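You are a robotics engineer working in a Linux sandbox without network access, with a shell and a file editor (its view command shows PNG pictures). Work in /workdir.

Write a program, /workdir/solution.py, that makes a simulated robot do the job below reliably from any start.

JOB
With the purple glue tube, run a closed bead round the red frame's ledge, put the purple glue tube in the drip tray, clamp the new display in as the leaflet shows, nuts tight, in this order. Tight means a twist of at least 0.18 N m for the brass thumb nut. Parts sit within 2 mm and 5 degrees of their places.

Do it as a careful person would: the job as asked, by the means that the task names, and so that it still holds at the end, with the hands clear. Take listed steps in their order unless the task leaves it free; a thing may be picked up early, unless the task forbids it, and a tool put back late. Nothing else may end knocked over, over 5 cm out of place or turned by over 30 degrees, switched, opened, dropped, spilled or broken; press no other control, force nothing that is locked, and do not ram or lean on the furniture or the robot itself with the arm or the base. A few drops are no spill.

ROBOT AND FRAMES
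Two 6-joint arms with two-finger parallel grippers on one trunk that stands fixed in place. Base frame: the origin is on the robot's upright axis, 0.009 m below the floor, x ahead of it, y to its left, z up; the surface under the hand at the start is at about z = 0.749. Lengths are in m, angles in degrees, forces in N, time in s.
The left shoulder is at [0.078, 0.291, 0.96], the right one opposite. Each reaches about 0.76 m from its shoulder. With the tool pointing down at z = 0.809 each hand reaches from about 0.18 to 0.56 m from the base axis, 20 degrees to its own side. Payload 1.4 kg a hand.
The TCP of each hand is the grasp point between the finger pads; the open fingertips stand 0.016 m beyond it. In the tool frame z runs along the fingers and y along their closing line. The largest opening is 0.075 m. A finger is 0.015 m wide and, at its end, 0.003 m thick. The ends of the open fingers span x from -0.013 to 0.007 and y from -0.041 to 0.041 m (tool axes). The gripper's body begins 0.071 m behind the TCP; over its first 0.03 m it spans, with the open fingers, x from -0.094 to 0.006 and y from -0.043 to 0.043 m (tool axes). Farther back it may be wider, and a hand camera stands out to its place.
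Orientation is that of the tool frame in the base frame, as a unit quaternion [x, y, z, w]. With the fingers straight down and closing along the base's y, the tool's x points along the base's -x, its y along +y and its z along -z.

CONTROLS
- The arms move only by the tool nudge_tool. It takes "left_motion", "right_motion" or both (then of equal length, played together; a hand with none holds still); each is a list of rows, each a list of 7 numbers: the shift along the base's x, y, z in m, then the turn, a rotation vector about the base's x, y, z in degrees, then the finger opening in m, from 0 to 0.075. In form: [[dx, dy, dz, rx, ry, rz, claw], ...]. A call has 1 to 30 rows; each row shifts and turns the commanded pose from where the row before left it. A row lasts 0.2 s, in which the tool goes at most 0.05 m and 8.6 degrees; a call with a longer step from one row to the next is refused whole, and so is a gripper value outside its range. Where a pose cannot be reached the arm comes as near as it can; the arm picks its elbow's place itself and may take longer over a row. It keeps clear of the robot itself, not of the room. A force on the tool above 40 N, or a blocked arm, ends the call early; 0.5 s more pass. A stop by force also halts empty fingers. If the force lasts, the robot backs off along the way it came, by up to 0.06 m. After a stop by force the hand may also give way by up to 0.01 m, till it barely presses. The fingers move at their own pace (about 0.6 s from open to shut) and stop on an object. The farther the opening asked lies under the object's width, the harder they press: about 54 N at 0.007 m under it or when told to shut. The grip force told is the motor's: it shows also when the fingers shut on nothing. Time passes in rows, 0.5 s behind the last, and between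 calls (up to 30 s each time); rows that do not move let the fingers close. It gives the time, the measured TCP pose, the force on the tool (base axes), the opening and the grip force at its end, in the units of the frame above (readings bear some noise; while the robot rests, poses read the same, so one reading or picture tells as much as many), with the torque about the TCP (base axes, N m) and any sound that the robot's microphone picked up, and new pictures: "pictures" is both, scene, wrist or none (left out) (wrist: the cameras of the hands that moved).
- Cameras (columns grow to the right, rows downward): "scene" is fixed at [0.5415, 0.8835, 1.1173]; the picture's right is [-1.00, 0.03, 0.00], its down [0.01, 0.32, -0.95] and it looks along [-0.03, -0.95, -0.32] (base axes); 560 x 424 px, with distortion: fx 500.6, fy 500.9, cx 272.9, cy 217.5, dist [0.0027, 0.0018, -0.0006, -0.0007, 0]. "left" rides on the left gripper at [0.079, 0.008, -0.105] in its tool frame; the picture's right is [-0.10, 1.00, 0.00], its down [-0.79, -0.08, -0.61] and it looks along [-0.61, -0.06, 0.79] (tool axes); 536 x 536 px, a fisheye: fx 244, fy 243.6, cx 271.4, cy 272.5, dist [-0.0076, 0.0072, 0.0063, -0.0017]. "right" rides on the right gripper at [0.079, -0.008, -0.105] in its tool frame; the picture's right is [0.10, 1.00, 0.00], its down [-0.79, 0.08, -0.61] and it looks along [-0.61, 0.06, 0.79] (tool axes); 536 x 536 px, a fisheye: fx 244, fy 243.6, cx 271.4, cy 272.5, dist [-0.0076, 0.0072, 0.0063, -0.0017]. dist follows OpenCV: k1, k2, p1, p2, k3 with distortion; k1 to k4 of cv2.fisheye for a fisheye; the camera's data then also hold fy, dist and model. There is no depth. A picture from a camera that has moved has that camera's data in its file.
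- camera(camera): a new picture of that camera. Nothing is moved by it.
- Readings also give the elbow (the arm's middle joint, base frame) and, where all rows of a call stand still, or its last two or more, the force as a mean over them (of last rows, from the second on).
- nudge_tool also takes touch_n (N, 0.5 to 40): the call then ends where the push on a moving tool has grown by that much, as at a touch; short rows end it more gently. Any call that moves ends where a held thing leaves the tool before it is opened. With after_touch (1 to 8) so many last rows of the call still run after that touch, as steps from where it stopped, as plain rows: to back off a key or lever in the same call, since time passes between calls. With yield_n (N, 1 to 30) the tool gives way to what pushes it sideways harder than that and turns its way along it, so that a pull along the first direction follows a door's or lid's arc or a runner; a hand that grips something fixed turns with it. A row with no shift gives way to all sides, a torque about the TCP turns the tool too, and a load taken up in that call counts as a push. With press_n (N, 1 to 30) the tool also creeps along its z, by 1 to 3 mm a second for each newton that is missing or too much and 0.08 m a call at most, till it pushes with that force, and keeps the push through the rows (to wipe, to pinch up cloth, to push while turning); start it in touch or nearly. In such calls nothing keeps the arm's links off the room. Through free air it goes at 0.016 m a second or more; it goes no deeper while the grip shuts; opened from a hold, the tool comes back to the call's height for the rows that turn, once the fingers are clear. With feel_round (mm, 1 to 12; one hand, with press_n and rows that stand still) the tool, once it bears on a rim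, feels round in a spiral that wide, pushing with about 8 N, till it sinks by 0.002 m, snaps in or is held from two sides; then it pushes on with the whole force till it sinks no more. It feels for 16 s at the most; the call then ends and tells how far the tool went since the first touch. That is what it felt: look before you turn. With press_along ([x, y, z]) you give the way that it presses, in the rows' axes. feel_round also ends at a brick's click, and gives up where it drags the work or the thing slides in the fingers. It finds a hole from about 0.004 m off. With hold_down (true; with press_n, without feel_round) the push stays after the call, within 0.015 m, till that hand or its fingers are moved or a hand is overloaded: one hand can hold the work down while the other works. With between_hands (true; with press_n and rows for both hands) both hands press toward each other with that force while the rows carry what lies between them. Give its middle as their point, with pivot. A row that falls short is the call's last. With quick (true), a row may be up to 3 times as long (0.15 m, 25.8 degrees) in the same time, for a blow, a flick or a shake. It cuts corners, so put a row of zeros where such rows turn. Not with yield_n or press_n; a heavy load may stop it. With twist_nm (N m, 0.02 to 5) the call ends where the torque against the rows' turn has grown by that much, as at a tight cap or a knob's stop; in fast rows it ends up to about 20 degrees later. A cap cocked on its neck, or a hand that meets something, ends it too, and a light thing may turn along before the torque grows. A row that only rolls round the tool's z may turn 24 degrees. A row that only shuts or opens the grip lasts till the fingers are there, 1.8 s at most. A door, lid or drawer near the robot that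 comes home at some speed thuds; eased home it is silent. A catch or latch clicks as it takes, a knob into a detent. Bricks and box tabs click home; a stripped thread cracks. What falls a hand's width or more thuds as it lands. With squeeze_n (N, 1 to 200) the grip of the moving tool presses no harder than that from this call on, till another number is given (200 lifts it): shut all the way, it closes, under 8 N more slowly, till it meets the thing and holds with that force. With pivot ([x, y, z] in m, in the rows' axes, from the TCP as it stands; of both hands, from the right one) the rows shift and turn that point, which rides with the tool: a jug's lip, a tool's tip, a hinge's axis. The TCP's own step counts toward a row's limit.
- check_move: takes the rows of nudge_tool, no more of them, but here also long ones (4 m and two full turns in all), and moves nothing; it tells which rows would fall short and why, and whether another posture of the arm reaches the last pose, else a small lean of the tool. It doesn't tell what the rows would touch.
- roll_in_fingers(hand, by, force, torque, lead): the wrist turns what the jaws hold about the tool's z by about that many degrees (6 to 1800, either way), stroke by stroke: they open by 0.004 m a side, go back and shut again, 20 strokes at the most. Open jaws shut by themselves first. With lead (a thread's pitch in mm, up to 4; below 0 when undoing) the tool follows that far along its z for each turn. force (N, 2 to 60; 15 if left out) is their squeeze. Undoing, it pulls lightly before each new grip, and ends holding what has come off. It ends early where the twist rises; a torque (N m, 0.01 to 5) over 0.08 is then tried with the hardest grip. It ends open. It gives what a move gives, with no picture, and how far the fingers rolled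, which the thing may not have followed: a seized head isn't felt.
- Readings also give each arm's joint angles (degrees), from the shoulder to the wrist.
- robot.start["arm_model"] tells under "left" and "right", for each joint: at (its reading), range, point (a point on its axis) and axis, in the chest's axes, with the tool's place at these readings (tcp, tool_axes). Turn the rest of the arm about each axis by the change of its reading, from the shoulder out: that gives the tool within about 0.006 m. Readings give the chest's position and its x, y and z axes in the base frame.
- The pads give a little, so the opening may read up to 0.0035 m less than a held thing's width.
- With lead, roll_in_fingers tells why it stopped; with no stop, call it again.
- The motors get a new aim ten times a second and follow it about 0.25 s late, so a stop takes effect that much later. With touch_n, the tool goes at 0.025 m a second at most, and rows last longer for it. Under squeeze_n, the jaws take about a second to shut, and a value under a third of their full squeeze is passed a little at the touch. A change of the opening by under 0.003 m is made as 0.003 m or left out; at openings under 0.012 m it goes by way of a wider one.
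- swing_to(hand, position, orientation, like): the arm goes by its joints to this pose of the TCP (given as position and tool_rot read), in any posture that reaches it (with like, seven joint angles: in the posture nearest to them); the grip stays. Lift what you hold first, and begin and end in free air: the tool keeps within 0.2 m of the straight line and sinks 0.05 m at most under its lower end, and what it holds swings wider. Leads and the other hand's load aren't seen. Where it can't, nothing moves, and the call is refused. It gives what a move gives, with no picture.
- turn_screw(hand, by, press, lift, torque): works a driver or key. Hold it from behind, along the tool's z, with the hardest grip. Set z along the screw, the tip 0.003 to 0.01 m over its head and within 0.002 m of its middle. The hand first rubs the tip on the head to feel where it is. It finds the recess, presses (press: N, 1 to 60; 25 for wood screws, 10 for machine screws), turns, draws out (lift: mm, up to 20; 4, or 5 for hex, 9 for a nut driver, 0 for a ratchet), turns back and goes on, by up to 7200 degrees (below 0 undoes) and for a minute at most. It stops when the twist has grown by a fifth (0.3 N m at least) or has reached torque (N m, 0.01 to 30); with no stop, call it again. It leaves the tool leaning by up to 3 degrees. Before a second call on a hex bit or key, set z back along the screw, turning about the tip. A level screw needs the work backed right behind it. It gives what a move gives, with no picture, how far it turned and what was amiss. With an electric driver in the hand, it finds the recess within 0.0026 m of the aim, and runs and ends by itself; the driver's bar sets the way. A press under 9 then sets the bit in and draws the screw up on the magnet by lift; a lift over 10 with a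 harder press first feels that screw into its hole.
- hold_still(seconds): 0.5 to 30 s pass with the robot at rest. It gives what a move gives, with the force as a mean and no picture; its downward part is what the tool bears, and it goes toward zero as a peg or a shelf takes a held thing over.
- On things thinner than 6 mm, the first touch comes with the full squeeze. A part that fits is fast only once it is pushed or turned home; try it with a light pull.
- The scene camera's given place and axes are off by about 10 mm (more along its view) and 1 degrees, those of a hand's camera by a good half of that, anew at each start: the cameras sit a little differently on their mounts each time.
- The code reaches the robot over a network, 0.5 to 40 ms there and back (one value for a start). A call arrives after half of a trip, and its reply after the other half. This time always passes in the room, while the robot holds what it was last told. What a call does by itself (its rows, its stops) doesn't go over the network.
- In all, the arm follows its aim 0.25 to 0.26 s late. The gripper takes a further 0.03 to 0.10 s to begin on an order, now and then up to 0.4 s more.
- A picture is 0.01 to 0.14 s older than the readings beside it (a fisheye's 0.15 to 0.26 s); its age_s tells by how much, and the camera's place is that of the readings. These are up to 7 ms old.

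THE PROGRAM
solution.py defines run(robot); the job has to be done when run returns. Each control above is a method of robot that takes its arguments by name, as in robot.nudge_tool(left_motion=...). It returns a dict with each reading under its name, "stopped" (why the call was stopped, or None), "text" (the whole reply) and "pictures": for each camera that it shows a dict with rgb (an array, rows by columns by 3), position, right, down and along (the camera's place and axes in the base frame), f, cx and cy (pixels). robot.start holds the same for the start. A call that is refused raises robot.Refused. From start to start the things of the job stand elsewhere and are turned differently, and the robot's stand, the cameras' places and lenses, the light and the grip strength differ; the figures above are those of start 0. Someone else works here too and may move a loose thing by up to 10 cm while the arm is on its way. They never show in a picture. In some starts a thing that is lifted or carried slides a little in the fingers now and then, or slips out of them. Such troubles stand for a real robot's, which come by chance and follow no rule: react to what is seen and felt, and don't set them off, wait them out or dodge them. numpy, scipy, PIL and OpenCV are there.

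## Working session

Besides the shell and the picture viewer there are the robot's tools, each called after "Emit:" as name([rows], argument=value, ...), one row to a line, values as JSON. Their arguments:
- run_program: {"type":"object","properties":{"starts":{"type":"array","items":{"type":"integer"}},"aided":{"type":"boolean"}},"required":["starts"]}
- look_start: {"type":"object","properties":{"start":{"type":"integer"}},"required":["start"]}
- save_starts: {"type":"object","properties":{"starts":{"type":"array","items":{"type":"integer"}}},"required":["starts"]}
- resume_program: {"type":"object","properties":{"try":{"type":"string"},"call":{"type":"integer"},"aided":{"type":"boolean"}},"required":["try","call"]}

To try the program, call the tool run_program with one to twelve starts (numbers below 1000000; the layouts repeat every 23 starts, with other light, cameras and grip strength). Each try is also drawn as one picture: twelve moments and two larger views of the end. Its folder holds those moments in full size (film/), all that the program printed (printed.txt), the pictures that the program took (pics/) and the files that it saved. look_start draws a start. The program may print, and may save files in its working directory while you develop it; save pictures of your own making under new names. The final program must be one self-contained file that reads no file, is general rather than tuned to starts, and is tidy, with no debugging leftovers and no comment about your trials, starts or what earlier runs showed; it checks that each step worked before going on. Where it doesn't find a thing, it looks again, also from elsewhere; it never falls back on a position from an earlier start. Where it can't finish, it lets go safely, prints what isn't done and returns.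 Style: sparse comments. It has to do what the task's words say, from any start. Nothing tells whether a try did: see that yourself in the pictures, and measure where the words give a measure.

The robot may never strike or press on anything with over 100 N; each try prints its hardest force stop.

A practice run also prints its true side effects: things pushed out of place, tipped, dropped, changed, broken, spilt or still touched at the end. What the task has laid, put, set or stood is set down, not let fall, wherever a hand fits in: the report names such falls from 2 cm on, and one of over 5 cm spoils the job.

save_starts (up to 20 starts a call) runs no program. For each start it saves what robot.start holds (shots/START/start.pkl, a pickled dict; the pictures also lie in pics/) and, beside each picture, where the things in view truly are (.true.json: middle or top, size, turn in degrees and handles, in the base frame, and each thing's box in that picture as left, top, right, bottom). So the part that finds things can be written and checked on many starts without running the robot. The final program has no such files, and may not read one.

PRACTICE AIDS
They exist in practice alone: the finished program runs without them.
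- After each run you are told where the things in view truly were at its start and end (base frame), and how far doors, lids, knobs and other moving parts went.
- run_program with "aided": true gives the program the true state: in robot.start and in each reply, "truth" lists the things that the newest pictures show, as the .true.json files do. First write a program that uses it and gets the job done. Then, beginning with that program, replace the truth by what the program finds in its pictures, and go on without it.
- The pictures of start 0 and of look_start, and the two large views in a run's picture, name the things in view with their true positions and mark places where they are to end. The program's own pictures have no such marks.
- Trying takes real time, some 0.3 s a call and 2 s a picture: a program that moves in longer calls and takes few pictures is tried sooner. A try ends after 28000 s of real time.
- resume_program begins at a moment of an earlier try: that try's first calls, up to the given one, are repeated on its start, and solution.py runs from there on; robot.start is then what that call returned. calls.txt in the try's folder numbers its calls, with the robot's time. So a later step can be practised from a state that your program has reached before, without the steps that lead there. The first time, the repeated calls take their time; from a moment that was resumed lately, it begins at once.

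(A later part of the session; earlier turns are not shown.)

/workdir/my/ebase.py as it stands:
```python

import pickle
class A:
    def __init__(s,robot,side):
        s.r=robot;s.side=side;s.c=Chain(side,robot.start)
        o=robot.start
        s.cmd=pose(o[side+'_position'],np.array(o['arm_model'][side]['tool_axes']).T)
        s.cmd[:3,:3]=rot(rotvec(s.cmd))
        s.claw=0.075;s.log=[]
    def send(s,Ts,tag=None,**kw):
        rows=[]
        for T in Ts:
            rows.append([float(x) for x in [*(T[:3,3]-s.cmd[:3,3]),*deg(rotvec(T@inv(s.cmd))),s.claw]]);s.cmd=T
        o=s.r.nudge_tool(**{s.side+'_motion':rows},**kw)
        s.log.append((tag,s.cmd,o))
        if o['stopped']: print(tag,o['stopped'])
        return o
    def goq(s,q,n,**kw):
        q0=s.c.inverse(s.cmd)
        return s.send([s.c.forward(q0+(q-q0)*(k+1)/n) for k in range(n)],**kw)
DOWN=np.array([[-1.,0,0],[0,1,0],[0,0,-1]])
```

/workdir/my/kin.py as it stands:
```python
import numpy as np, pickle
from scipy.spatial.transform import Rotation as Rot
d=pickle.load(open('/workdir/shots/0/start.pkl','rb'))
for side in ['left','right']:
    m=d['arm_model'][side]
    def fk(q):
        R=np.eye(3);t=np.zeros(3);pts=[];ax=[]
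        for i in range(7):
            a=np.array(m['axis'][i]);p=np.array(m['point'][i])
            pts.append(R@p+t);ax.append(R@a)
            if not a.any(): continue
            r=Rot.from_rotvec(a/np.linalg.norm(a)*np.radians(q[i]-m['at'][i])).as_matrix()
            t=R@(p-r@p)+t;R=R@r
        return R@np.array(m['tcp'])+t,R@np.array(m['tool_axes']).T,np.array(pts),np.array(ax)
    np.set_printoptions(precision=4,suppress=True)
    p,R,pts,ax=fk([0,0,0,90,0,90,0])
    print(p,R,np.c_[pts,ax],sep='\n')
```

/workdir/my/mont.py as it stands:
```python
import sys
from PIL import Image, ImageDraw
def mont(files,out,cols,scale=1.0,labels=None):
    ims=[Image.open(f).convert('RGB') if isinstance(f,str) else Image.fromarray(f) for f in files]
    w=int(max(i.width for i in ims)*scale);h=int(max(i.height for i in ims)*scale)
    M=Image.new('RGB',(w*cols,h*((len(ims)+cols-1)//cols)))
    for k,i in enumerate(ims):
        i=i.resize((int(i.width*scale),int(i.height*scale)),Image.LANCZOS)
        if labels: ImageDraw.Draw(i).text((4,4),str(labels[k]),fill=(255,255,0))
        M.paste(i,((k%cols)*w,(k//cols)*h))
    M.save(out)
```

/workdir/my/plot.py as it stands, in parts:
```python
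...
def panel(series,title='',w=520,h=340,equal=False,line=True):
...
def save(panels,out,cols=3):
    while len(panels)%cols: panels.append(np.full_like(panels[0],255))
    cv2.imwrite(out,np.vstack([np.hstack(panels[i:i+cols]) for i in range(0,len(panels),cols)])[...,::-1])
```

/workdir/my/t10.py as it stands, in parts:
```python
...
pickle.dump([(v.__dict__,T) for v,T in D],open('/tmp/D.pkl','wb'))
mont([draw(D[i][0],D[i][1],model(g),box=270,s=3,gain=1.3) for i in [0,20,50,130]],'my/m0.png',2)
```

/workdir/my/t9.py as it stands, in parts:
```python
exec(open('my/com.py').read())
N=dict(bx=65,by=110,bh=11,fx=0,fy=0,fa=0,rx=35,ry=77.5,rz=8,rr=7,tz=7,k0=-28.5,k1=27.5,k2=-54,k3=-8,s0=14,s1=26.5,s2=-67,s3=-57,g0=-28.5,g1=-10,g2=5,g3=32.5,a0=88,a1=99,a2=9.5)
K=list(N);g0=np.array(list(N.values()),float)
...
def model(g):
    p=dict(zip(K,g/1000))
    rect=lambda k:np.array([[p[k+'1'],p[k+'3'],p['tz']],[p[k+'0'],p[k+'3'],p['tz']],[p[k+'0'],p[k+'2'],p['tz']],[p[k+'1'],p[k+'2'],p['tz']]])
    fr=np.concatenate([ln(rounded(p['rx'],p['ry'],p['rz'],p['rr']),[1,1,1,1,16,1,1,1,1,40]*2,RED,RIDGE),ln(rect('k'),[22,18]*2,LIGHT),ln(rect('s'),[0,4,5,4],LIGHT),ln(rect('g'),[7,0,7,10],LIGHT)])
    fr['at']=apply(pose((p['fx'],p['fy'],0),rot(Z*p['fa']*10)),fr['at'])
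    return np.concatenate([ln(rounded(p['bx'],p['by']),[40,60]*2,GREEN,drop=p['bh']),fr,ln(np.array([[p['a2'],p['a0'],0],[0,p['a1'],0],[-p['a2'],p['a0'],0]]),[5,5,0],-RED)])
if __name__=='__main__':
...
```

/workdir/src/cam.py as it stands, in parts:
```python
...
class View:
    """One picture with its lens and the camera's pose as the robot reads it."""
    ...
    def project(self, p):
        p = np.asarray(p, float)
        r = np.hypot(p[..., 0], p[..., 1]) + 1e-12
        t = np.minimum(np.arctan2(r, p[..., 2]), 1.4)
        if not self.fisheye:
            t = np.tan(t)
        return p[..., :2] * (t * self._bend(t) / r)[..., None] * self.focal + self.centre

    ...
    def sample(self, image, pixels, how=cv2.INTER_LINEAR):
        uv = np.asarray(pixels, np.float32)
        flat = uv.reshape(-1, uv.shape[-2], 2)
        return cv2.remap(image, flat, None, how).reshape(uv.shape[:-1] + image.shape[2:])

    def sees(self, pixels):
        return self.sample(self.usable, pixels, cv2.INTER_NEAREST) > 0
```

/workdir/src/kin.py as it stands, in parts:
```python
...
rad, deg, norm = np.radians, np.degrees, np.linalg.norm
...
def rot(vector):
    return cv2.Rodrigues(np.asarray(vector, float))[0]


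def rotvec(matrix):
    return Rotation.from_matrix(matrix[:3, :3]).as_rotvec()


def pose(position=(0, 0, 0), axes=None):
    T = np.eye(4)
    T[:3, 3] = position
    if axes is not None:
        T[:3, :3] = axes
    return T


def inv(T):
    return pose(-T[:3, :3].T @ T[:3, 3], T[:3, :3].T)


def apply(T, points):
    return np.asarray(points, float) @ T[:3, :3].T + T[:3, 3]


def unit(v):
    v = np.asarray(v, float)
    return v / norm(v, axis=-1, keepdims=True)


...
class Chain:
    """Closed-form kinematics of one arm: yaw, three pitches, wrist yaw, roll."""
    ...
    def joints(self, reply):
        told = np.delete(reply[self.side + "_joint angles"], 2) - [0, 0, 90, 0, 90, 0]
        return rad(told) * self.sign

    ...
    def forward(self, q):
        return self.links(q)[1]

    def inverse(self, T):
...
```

View /workdir/my/m0.png

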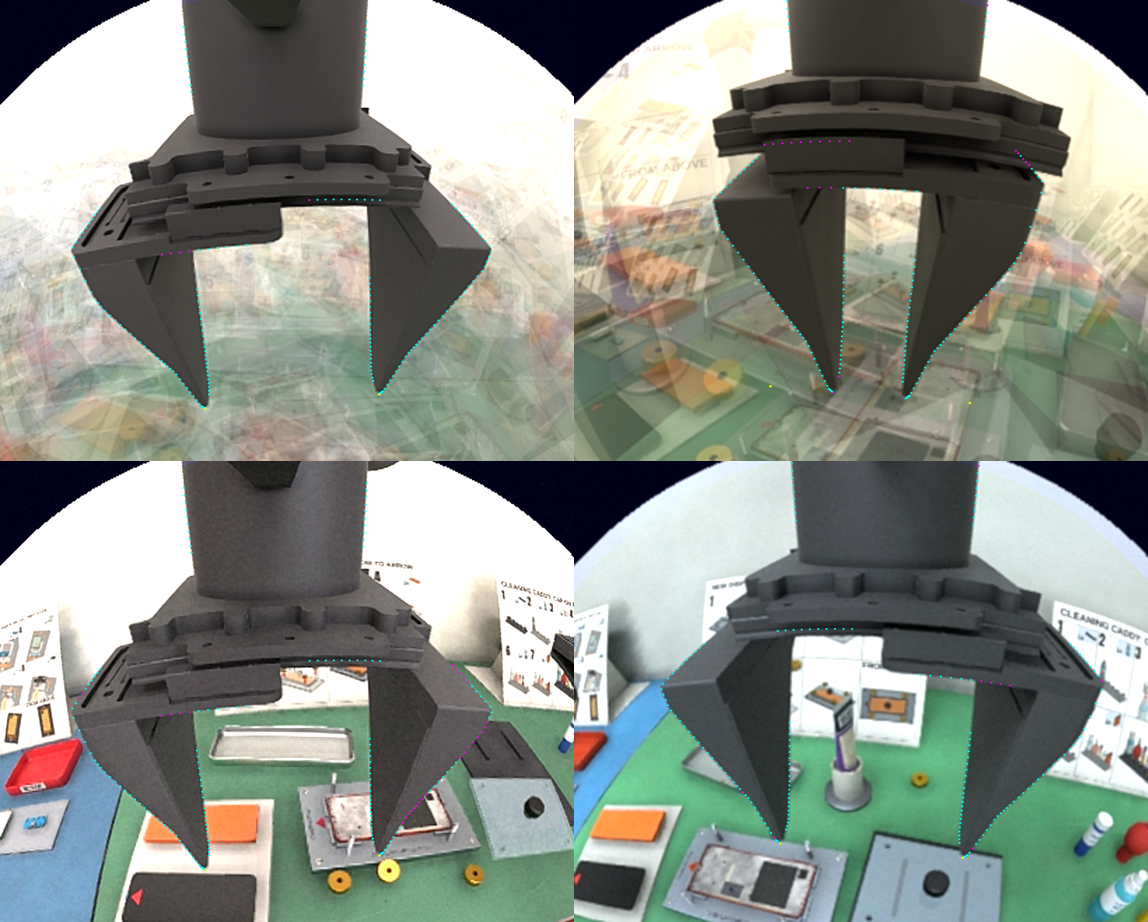

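```bash
cd /workdir && sed -i 's/\[0,20,50,130\]/[2,20,50,120]/' my/t10.py && python3 my/t10.py | tail -1
```

```text
{'bx': 65.62, 'by': 111.27, 'bh': 1.32, 'fx': 0.02, 'fy': -0.06, 'fa': 0.05, 'rx': 34.89, 'ry': 77.5, 'rz': 7.02, 'rr': 7.91, 'tz': 6.12, 'k0': -28.69, 'k1': 28.63, 'k2': -56.55, 'k3': -9.11, 's0': 14.05, 's1': 27.38, 's2': -69.83, 's3': -57.0, 'g0': -28.25, 'g1': -10.53, 'g2': 3.55, 'g3': 31.29, 'a0': 87.41, 'a1': 97.59, 'a2': 8.67}
```

View /workdir/my/m0.png

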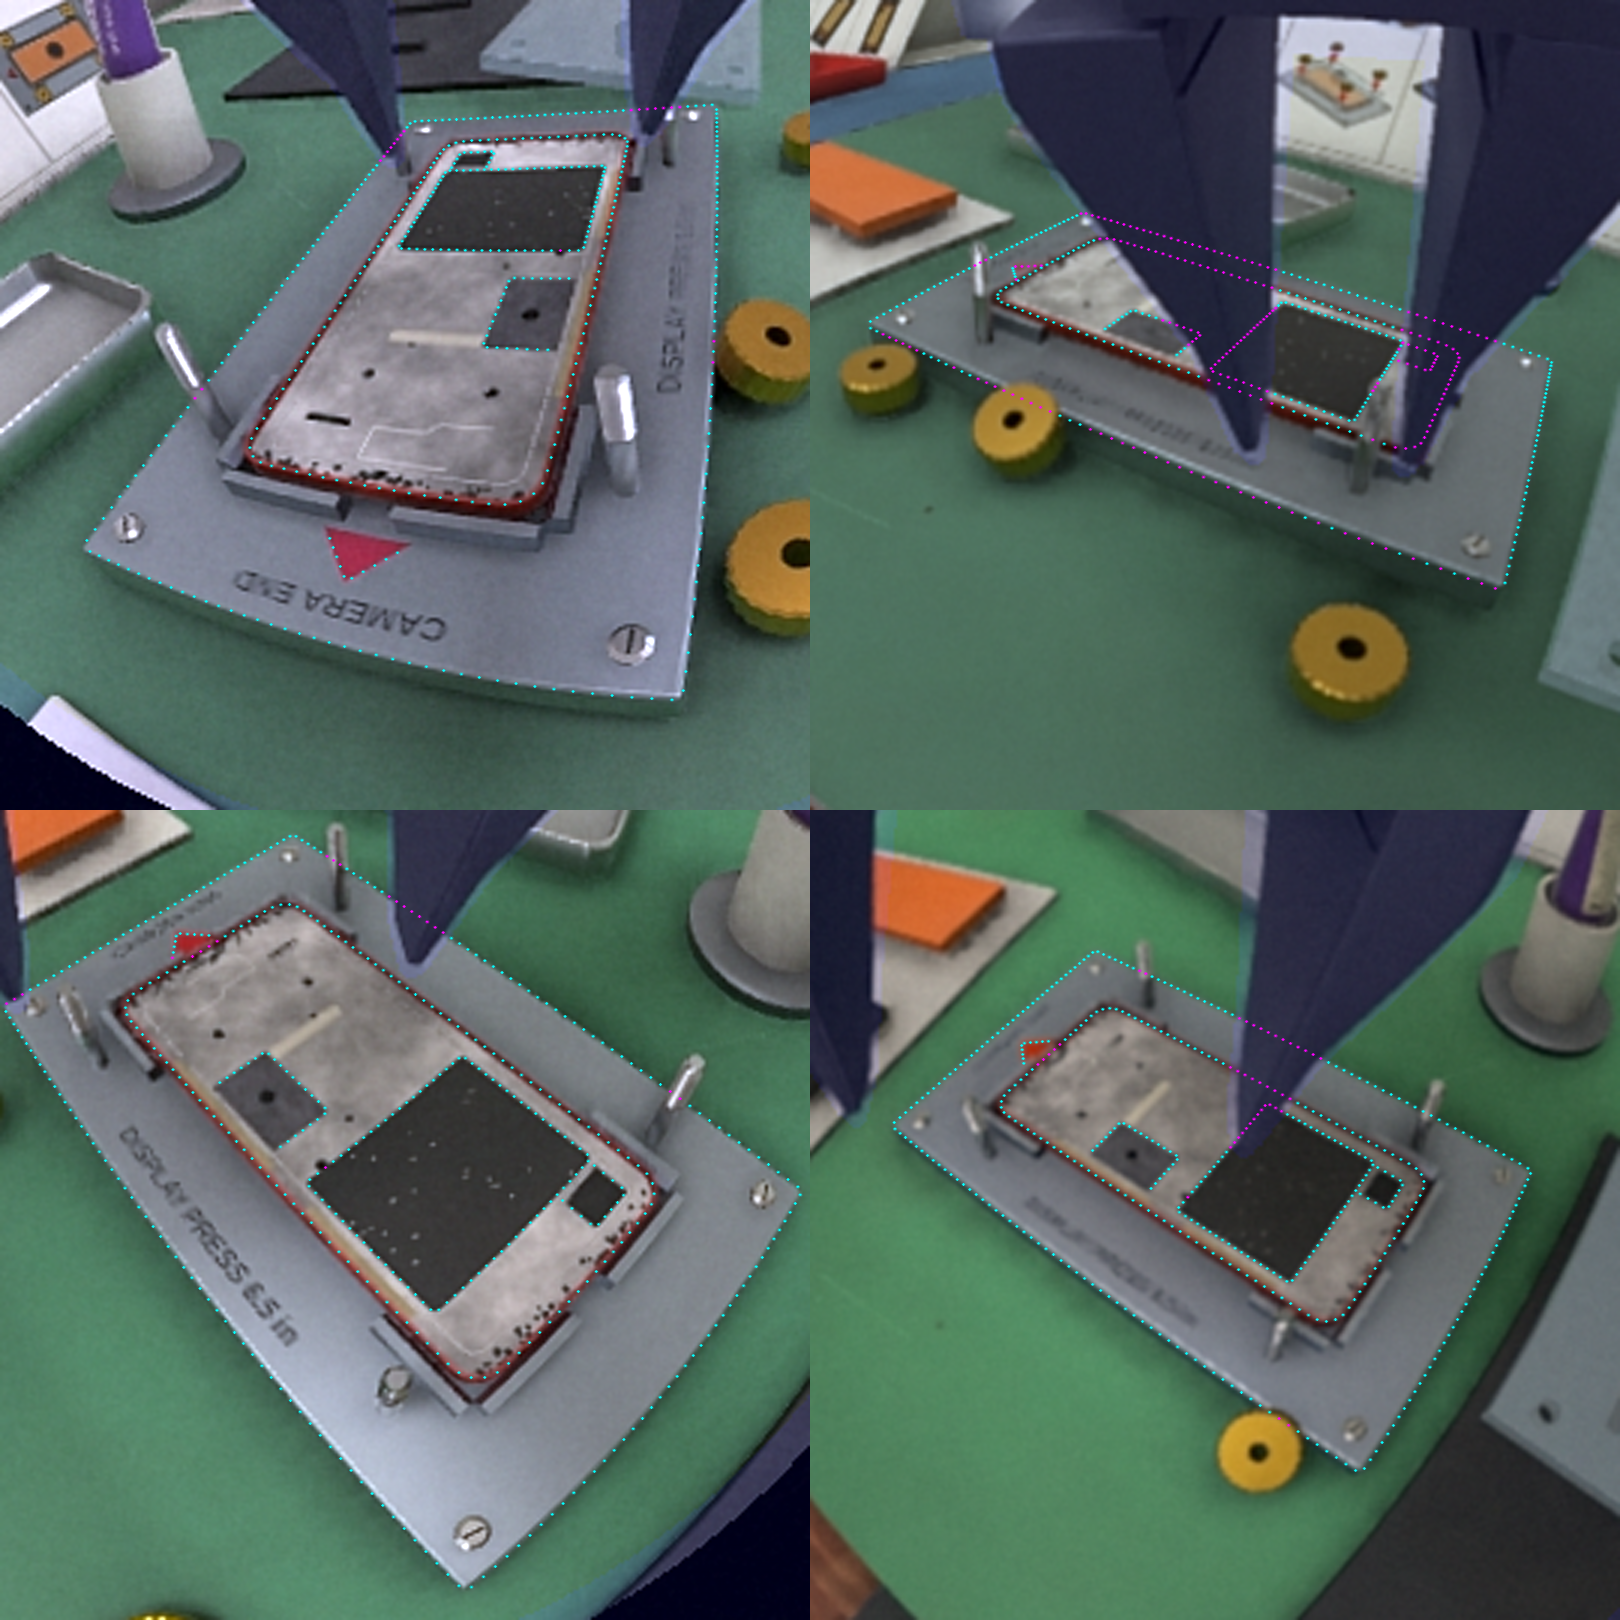

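```bash
cd /workdir && sed -i "s/\[40,60\]\*2,GREEN,drop/[40,60]*2,np.array([-.5,.65,-.5]),drop/; s/bh=11/bh=0.5/; s/bx=65,by=110/bx=65.6,by=111.2/; s/k2=-54,k3=-8/k2=-56.5,k3=-9/; s/s2=-67/s2=-69.8/;s/g2=5,g3=32.5/g2=3.5,g3=31.3/;s/rz=8,rr=7,tz=7/rz=7,rr=8,tz=6/" my/t9.py && python3 my/t9.py && python3 my/t10.py | tail -2
cat > my/t11.py <<'E'
exec(open('my/com.py').read())
D=pickle.load(open('/tmp/D.pkl','rb'))
P=[]
for s in [17,21,1,16]:
    st=pickle.load(open(f'shots/{s}/start.pkl','rb'))
    for side in ['left','right']:
        c=Chain(side,st)
        L=[(d,T) for d,T in D if d['s']==s and d['side']==side]
        true=np.array([d['B']@inv(T)@inv(d['H']) for d,T in L]);read=np.array([d['tool'] for d,T in L])
        q=np.array([c.joints(d['o']) for d,T in L]);qc=np.array([c.inverse(d['cmd']) for d,T in L])
        dp=(true-read)[:,:3,3]*1000;dr=np.array([deg(rotvec(a@inv(b))) for a,b in zip(true,read)])
        qt=[c.inverse(t) for t in true];dq=np.array([deg(a-b) for a,b in zip(qt,q) if a is not None])
        print(s,side,len(L),'dp',dp.mean(0),dp.std(0),'dr',dr.mean(0),dr.std(0));print('    dq',dq.mean(0),dq.std(0))
        sg=np.sign(qc-q)
        for name,npar in [('off',11),('+back',17)]:
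            def res(x):
                x=np.r_[x,np.zeros(17-len(x))];r=[]
                for (d,T),qq,g,R in zip(L,q,sg,read):
                    T=T.copy();T[:3,3]*=1+x[10]/100
                    A=d['B']@pose(x[6:9]/1000,rot(Z*rad(x[9])))@inv(T)@inv(d['H']);F=c.forward(qq+rad(x[:6]+g*x[11:17]))@inv(c.forward(qq))@R
                    r.append(np.r_[(A-F)[:3,3]*1000,deg(rotvec(A@inv(F)))*3])
                return np.r_[np.ravel(r),x[6:10]*2,x[11:]*.5]
            o=least_squares(res,np.zeros(npar),loss='soft_l1');r=o.fun[:6*len(L)].reshape(-1,6)/[1,1,1,3,3,3]
            print('   ',name,o.x[:6],o.x[6:11],o.x[11:],'res',r.std(0))
E
python3 my/t11.py
```

```text
17 32
21 64
1 95
16 132
4 0.1089827100947316
{'bx': 65.31, 'by': 110.88, 'bh': 0.9, 'fx': 0.11, 'fy': -0.08, 'fa': 0.1, 'rx': 34.9, 'ry': 77.5, 'rz': 6.82, 'rr': 7.91, 'tz': 5.9, 'k0': -28.7, 'k1': 28.65, 'k2': -56.55, 'k3': -9.1, 's0': 14.07, 's1': 27.41, 's2': -69.86, 's3': -57.05, 'g0': -28.36, 'g1': -10.53, 'g2': 3.58, 'g3': 31.31, 'a0': 87.34, 'a1': 97.55, 'a2': 8.7}
17 left 17 dp [-0.41  0.53 -2.66] [1.72 1.19 1.12] dr [ 0.93 -0.2   2.68] [0.42 0.66 0.24]
    dq [-0.36  0.39 -0.15  0.18  1.71 -2.81] [0.22 0.32 0.54 0.4  0.26 0.17]
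    off [-0.31 -0.08  0.33  0.18  1.56 -2.3 ] [-0.27  0.27  0.12 -0.46  0.75] [] res [0.88 1.1  0.73 0.17 0.12 0.21]
    +back [-0.32  0.27 -0.02  0.21  1.55 -2.46] [-0.01  0.04  0.08 -0.32  0.34] [-0.17 -0.11 -0.04 -0.03 -0.14 -0.11] res [0.51 0.3  0.48 0.11 0.11 0.1 ]
17 right 15 dp [ 1.62 -7.37 -6.29] [1.99 2.93 1.92] dr [-2.57  1.47 -0.5 ] [0.41 0.61 0.24]
    dq [-0.36  2.85 -3.92  3.67 -1.43 -0.16] [0.36 1.18 2.7  1.6  0.37 0.32]
    off [ 0.1   0.12  0.36  2.12 -1.7   1.26] [-6.55 -0.29  0.1  -0.95  1.19] [] res [1.31 1.37 1.17 0.25 0.16 0.22]
    +back [-0.    1.12 -0.79  2.32 -1.72  1.48] [-3.75 -0.28  0.01 -1.3   0.34] [-0.24 -0.25 -0.17 -0.14 -0.16 -0.02] res [0.89 0.72 0.84 0.23 0.16 0.18]
21 left 21 dp [-1.48  1.18 -1.91] [1.72 0.96 0.95] dr [ 0.7  -0.81  2.57] [0.63 0.65 0.28]
    dq [-0.39 -0.52  1.32 -1.13  1.51 -2.89] [0.14 0.32 0.41 0.36 0.27 0.24]
    off [-0.39 -0.55  1.21 -0.98  1.45 -2.8 ] [ 0.18 -0.11  0.02 -0.1   0.32] [] res [0.65 0.74 1.07 0.31 0.23 0.24]
    +back [-0.34 -0.53  1.2  -1.02  1.47 -2.89] [ 0.25 -0.18 -0.08  0.    0.4 ] [-0.14 -0.1  -0.11 -0.09 -0.18 -0.07] res [0.65 0.38 1.03 0.29 0.2  0.16]
21 right 11 dp [  5.51 -12.74  -5.95] [3.16 2.31 2.96] dr [-3.85  2.19  0.08] [0.44 0.51 0.38]
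    dq [-1.09  4.12 -6.17  6.22 -1.26 -1.32] [0.43 0.74 1.64 1.19 0.33 0.23]
    off [-0.78  2.4  -3.54  5.37 -1.42  0.93] [-2.44 -0.65 -0.06 -1.88  1.  ] [] res [2.42 2.53 1.49 0.3  0.1  0.26]
    +back [-0.95  2.95 -4.44  5.77 -1.36  0.52] [-0.7  -0.4  -0.09 -1.67  1.07] [-0.28  0.07  0.38 -0.11 -0.04 -0.03] res [1.83 1.07 1.11 0.26 0.27 0.17]
1 left 18 dp [ 1.99  8.21 -5.21] [1.47 1.77 1.51] dr [ 1.25  1.75 -0.87] [0.38 0.25 0.3 ]
    dq [ 1.02  1.53 -1.54  2.02 -0.5   1.89] [0.27 0.25 0.62 0.58 0.34 0.34]
    off [ 0.85  0.6  -0.14  1.6  -0.41  1.08] [-2.84  0.33 -0.03  0.61  0.44] [] res [1.13 1.14 1.23 0.23 0.2  0.29]
    +back [ 0.92  0.94 -0.71  1.8  -0.41  1.04] [-1.13  0.28 -0.17  0.75  0.65] [-0.19 -0.1   0.04 -0.09 -0.1  -0.1 ] res [0.84 0.65 0.83 0.21 0.13 0.14]
1 right 13 dp [-1.01  2.19 -0.63] [1.58 1.15 0.6 ] dr [-0.13 -1.34 -2.71] [0.81 0.55 0.35]
    dq [ 0.71 -1.16  2.24 -2.29 -1.7   3.29] [0.15 0.5  0.84 0.48 0.2  0.21]
    off [ 0.64 -1.04  1.55 -1.63 -1.57  2.83] [0.54 0.35 0.16 0.38 0.76] [] res [1.41 0.77 1.01 0.09 0.25 0.21]
    +back [ 0.62 -0.89  1.51 -1.76 -1.51  2.68] [0.62 0.37 0.17 0.49 0.34] [-0.13 -0.21 -0.39 -0.27 -0.12 -0.15] res [1.06 0.52 0.92 0.07 0.2  0.07]
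16 left 22 dp [ 1.26  4.89 -5.46] [1.97 1.5  1.42] dr [1.71 0.58 1.44] [0.51 0.42 0.25]
    dq [ 0.26  1.37 -1.02  1.19  1.06 -1.09] [0.29 0.51 0.85 0.66 0.31 0.31]
    off [ 0.13  0.37  0.25  0.93  1.03 -1.31] [-2.98  0.46  0.07  0.1   0.85] [] res [1.24 0.92 1.49 0.39 0.25 0.28]
    +back [ 0.22  0.69 -0.1   0.94  1.07 -1.26] [-1.75  0.44 -0.08  0.1   0.78] [-0.19 -0.19 -0.14 -0.16 -0.15 -0.07] res [0.81 0.53 1.46 0.37 0.2  0.19]
16 right 15 dp [ 2.99 -5.64 -6.1 ] [1.21 1.61 1.66] dr [-1.38  0.77 -0.41] [0.44 0.27 0.21]
    dq [-0.64  1.44 -0.94  0.98 -0.4  -0.29] [0.26 0.33 0.59 0.53 0.25 0.27]
    off [-0.57  0.9  -0.35  1.01 -0.53  0.67] [-0.55 -0.46  0.02 -0.86  0.79] [] res [1.25 1.34 1.4  0.34 0.29 0.24]
    +back [-0.58  1.21 -0.82  1.16 -0.5   0.31] [-0.1  -0.04 -0.01 -0.57  0.49] [-0.21 -0.11  0.08 -0.19 -0.17 -0.11] res [0.65 0.65 0.76 0.24 0.19 0.16]
```

```bash
cd /workdir
cat > my/t12.py <<'E'
exec(open('my/com.py').read())
D=[]
for d,T in pickle.load(open('/tmp/D.pkl','rb')):
    v=View.__new__(View);v.__dict__=d;D.append([v,T])
def mosaic(P,sel):
    S=0;W=0
    for v,T in D:
        e=inv(T)[:3,3]
        if v.s==16 or not sel(e): continue
        uv=v.project(apply(T,P));w=v.sees(uv)/norm(P-e,axis=-1)**6
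        S=S+v.sample(v.rgb,uv,cv2.INTER_CUBIC)*w[...,None];W=W+w
    return (S/(W[...,None]+1e-9)*1.4).clip(0,255).astype(np.uint8)
def lab(im,a,b,st=5):
    for x in range(int(np.ceil(a.min()/st))*st,int(a.max())+1,st):
        i=int(np.argmin(abs(a-x)));cv2.putText(im,str(x),(i-8,12),0,.35,(255,255,0));cv2.line(im,(i,14),(i,22),(255,255,0))
        for y in range(int(np.ceil(b.min()/st))*st,int(b.max())+1,st):
            j=int(np.argmin(abs(b-y)));cv2.putText(im,str(y),(0,j+4),0,.35,(255,255,0));im[j,i]=(255,255,0)
    return im
ims=[]
zs=np.arange(45,-14,-.12)
for sx,sy in [(-1,1),(-1,-1)]:
    ys=np.arange(95,47,-.12)*sy;yy,zz=np.meshgrid(ys,zs)
    ims.append(lab(mosaic(np.stack([yy*0+48*sx,yy,zz],-1)/1000,lambda e:unit(e-[-.048,.067*sy,0])[2]<.85 and abs(e[1]-.067*sy)<abs(e[0]+.048)),ys,zs))
for sx,sy in [(-1,1),(1,1)]:
    xs=np.arange(70,22,-.12)*sx;xx,zz=np.meshgrid(xs,zs)
    ims.append(lab(mosaic(np.stack([xx,xx*0+67*sy,zz],-1)/1000,lambda e:unit(e-[.048*sx,.067*sy,0])[2]<.85 and abs(e[1]-.067*sy)>abs(e[0]-.048*sx)),xs,zs))
for z in [0,6,20,35]:
    ys=np.arange(95,47,-.12);xs=np.arange(-10,-69,-.12);yy,xx=np.meshgrid(ys,xs)
    ims.append(lab(mosaic(np.stack([xx,yy,xx*0+z],-1)/1000,lambda e:True),ys,xs))
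mont(ims,'my/m0.png',4)
E
python3 my/t12.py
```

```text
(no output)
```

View /workdir/my/m0.png

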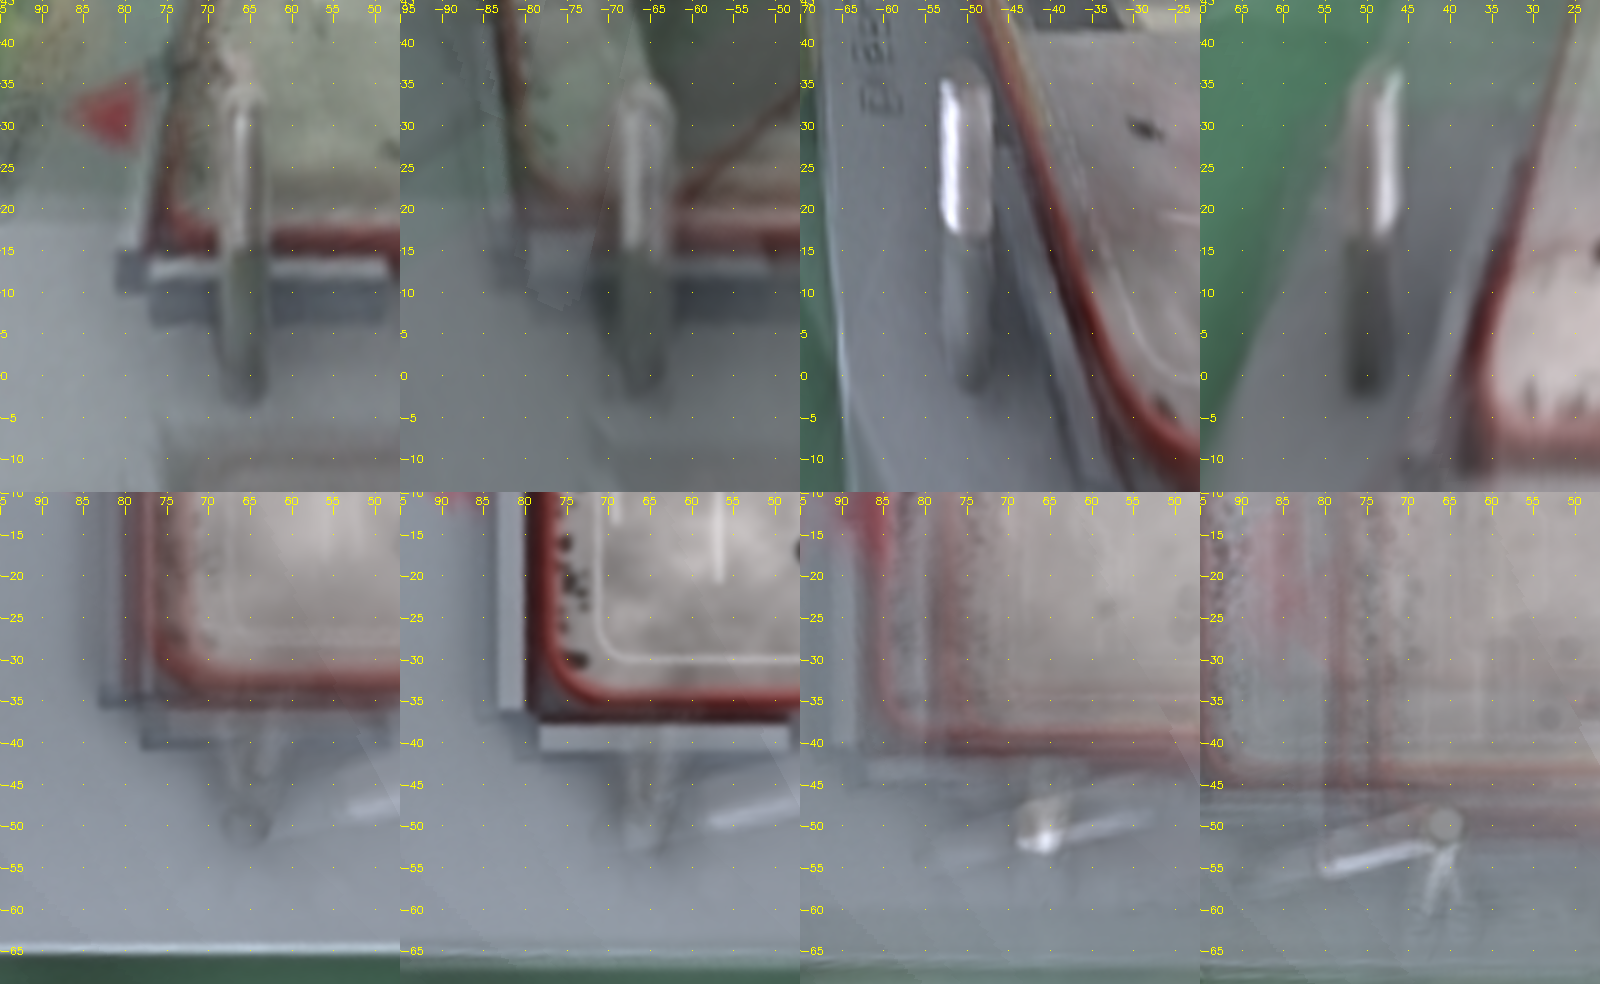

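```bash
cd /workdir
cat > my/t13.py <<'E'
exec(open('my/com.py').read())
S=[[] for _ in range(6)]
for r in ['004_start3','004_start5','005_start3']:
    st,log=pickle.load(open(f'runs/{r}/log.pkl','rb'))
    c=Chain('left',st);E=[];Tq=[]
    for tag,cmd,o in log:
        if tag=='rnd' or tag=='go': continue
        q=c.joints(o);T=c.forward(q)
        J=np.array([np.r_[(c.forward(q+1e-5*d)-T)[:3,3],rotvec(c.forward(q+1e-5*d)@inv(T))]/1e-5 for d in np.eye(6)])
        Tq.append(J@np.r_[o['left_contact_force'],o['left_moment']]);E.append(deg(c.inverse(cmd)-q))
    E=np.array(E);Tq=np.array(Tq)
    for j in range(6):
        S[j].append((E[:,j],Tq[:,j]));p=np.polyfit(rad(E[:,j]),Tq[:,j],1);print(r,j,p,np.std(Tq[:,j]-np.polyval(p,rad(E[:,j]))).round(3))
save([panel(S[j],f'j{j}',line=False) for j in range(6)],'my/m0.png')
E
python3 my/t13.py
```

```text
004_start3 0 [-18.76  -0.01] 0.196
004_start3 1 [-2.56  0.18] 0.399
004_start3 2 [-61.29  -0.03] 0.491
004_start3 3 [-19.08   0.18] 0.472
004_start3 4 [-2.6  -0.01] 0.085
004_start3 5 [-3.84  0.  ] 0.034
004_start5 0 [-29.89   0.04] 0.244
004_start5 1 [1.83 0.25] 0.42
004_start5 2 [-73.79   0.14] 0.472
004_start5 3 [-17.84   0.17] 0.567
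004_start5 4 [-2.81 -0.  ] 0.109
004_start5 5 [-3.49  0.  ] 0.041
005_start3 0 [-32.92   0.11] 0.212
005_start3 1 [-2.49  0.13] 0.268
005_start3 2 [-38.79   0.25] 0.378
005_start3 3 [-4.97  0.19] 0.287
005_start3 4 [-1.44  0.02] 0.093
005_start3 5 [-3.96  0.02] 0.032
```

View /workdir/my/m0.png

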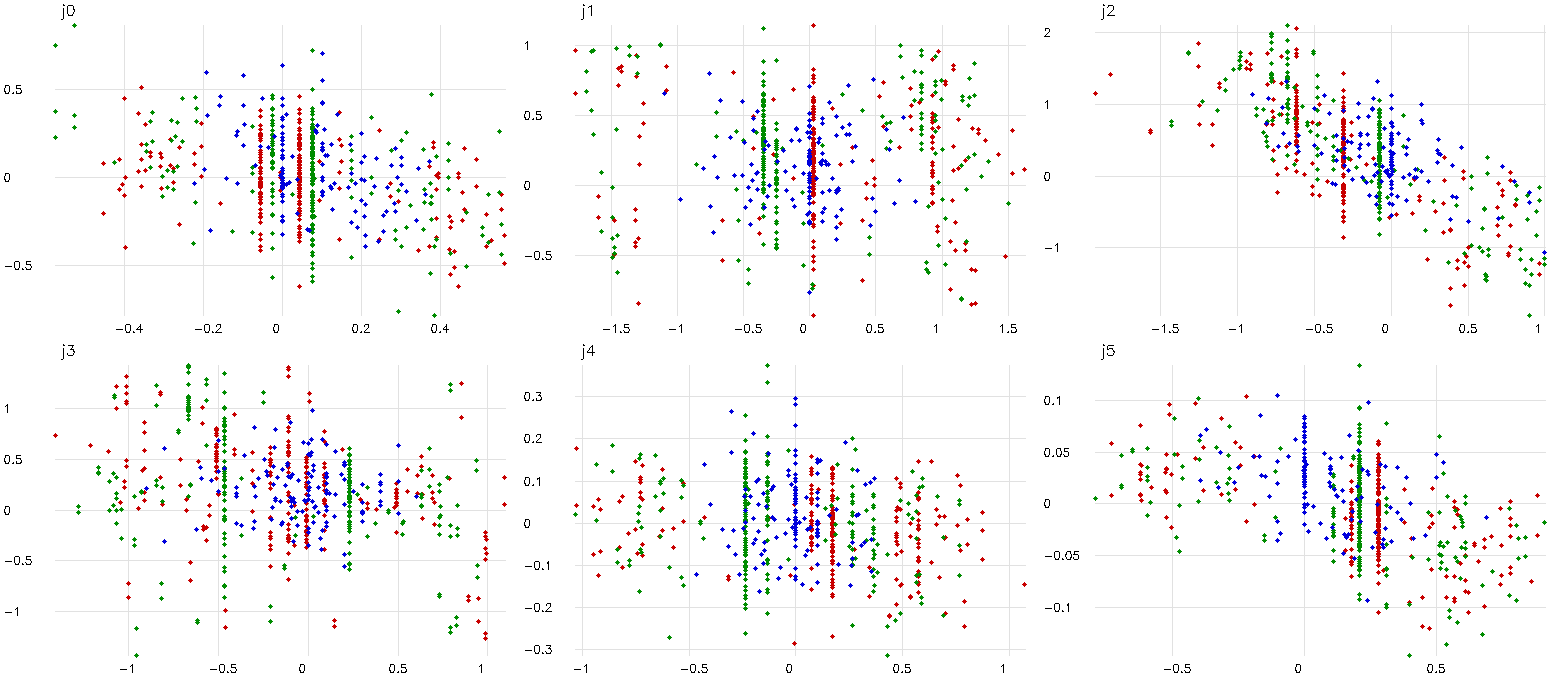

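```bash
cd /workdir && cat > my/t14.py <<'E'
exec(open('my/com.py').read())
st,log=pickle.load(open(f'runs/005_start3/log.pkl','rb'))
c=Chain('left',st)
E=np.array([deg(c.joints(l[2])-c.inverse(l[1])) for l in log if l[0][0]=='dith'])
E2=np.array([deg(c.joints(l[2])-c.inverse(l[1])) for l in log if l[0]=='rnd'])
Q=np.array([deg(c.joints(l[2])) for l in log if l[0][0]=='pulse'])
A=np.array([l[0][1] for l in log if l[0][0]=='pulse'])
save([panel([(np.arange(len(E)),E[:,j]),(np.arange(len(E2)),E2[:,j])],f'j{j}',line=False,h=260) for j in range(6)]+[panel([(np.arange(len(Q)),Q[:,j]-Q[0,j]),(np.arange(len(Q)),A[:,j]*.3)],f'pulse j{j}',h=260) for j in range(6)],'my/m0.png')
print(log[-1][2]['text'])
E
python3 my/t14.py | tail -5
```

```text
right_joint angles: [-21.3, 6.6, 0.0, 98.7, 75.7, 90.8, -20.8]
right_elbow: [0.107, -0.3181, 1.222]
left joints allow a turn about the tool's z of: [120.0, -110.0]
chest position: [0.0001, 0.0001, 0.9598]
chest axes: [[1.0, 0.0, 0.0], [0.0, 1.0, 0.0], [0.0, 0.0, 1.0]]
```

View /workdir/my/m0.png

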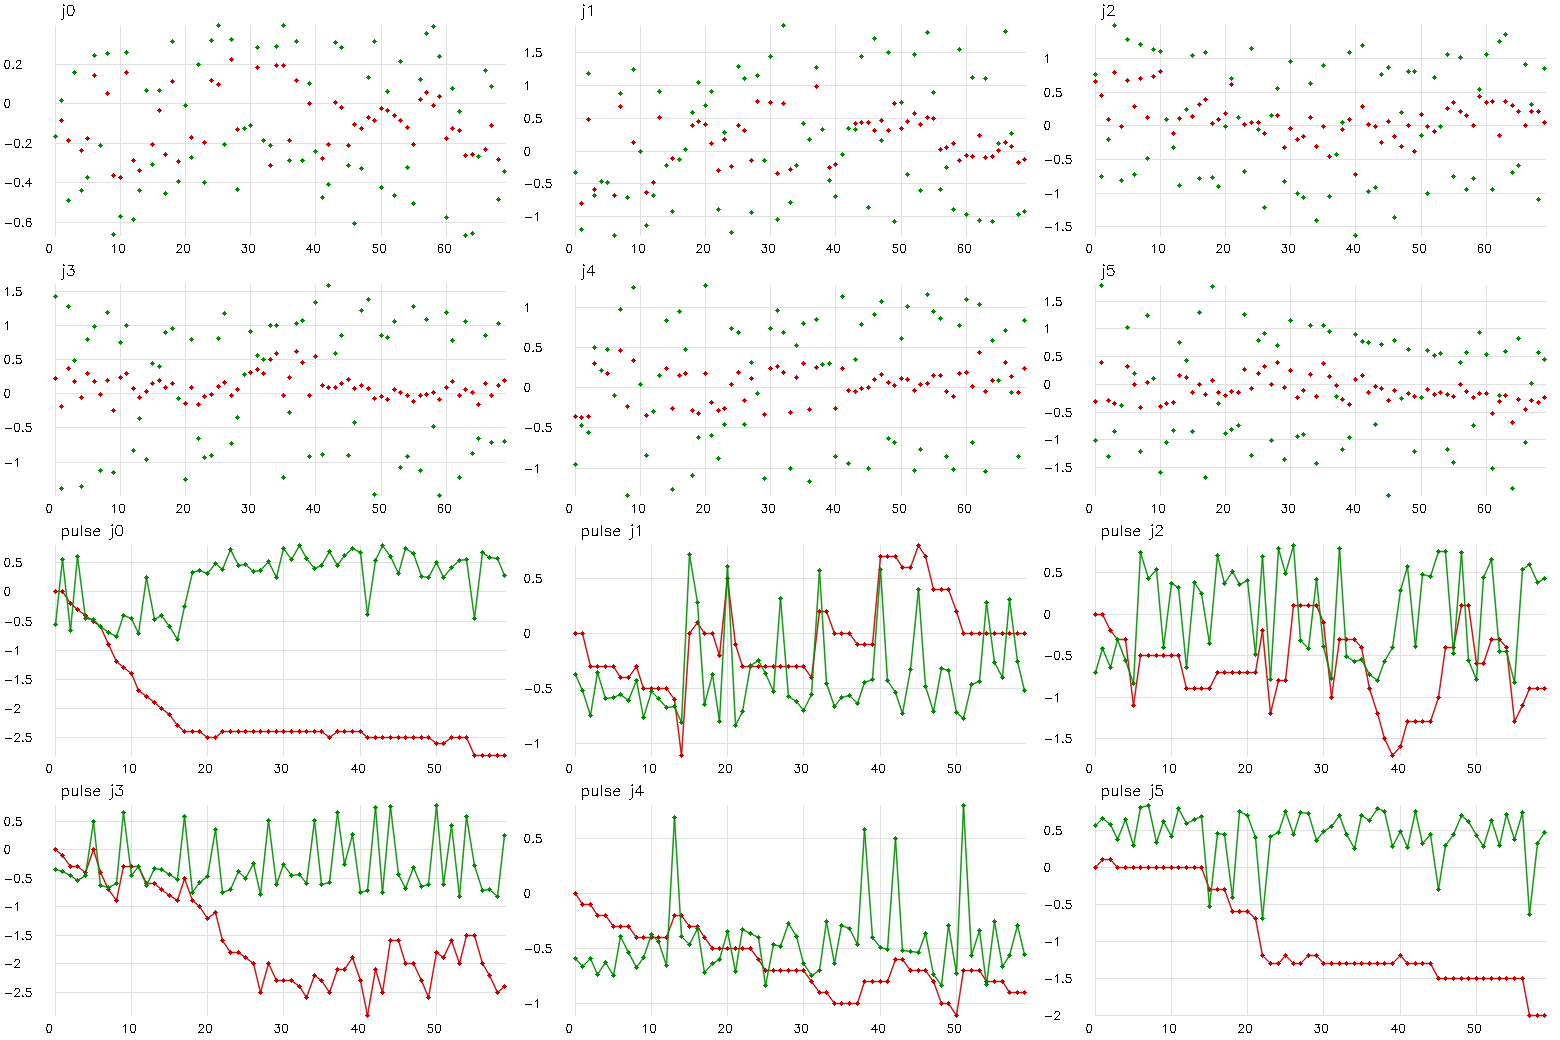

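```bash
cd /workdir && cat > my/e4.py <<'E'
def run(robot):
    rng=np.random.default_rng(int(robot.start['left_position'][0]*1e4))
    side='left'
    a=A(robot,side)
    far=rng.random()
    q=a.c.inverse(pose((0.40+0.13*far,0.12,0.85),rot(Z*rad(-20))@rot(-Y*rad(10+10*far))@DOWN))
    print(far,deg(q))
    a.goq(q,15,tag='go');a.goq(q,5,tag='go')
    rest=rad([0.2,0.7,0.5,0.5,0.35,0.3]);lo=rad([0,0.3,0.3,0,0,0]);hi=rad([1.6,3.2,2.6,2.2,2.2,2.2])
    for k in range(200):
        qm=a.c.joints(a.log[-1][2])
        sg=np.where(rng.random(6)<0.5,rng.choice([-1,1],6),np.sign(q-qm))
        on=rng.random(6)<0.7
        amp=rng.uniform(lo,hi)*sg*on
        qr=qm+sg*rest*on
        a.send([a.c.forward(qr),a.c.forward(qr+amp),a.c.forward(qr),a.c.forward(qr)],tag=('pulse',deg(amp)))
    pickle.dump((robot.start,a.log),open('log.pkl','wb'))
E
cat src/kin.py my/ebase.py my/e4.py > solution.py
```

```text
(no output)
```

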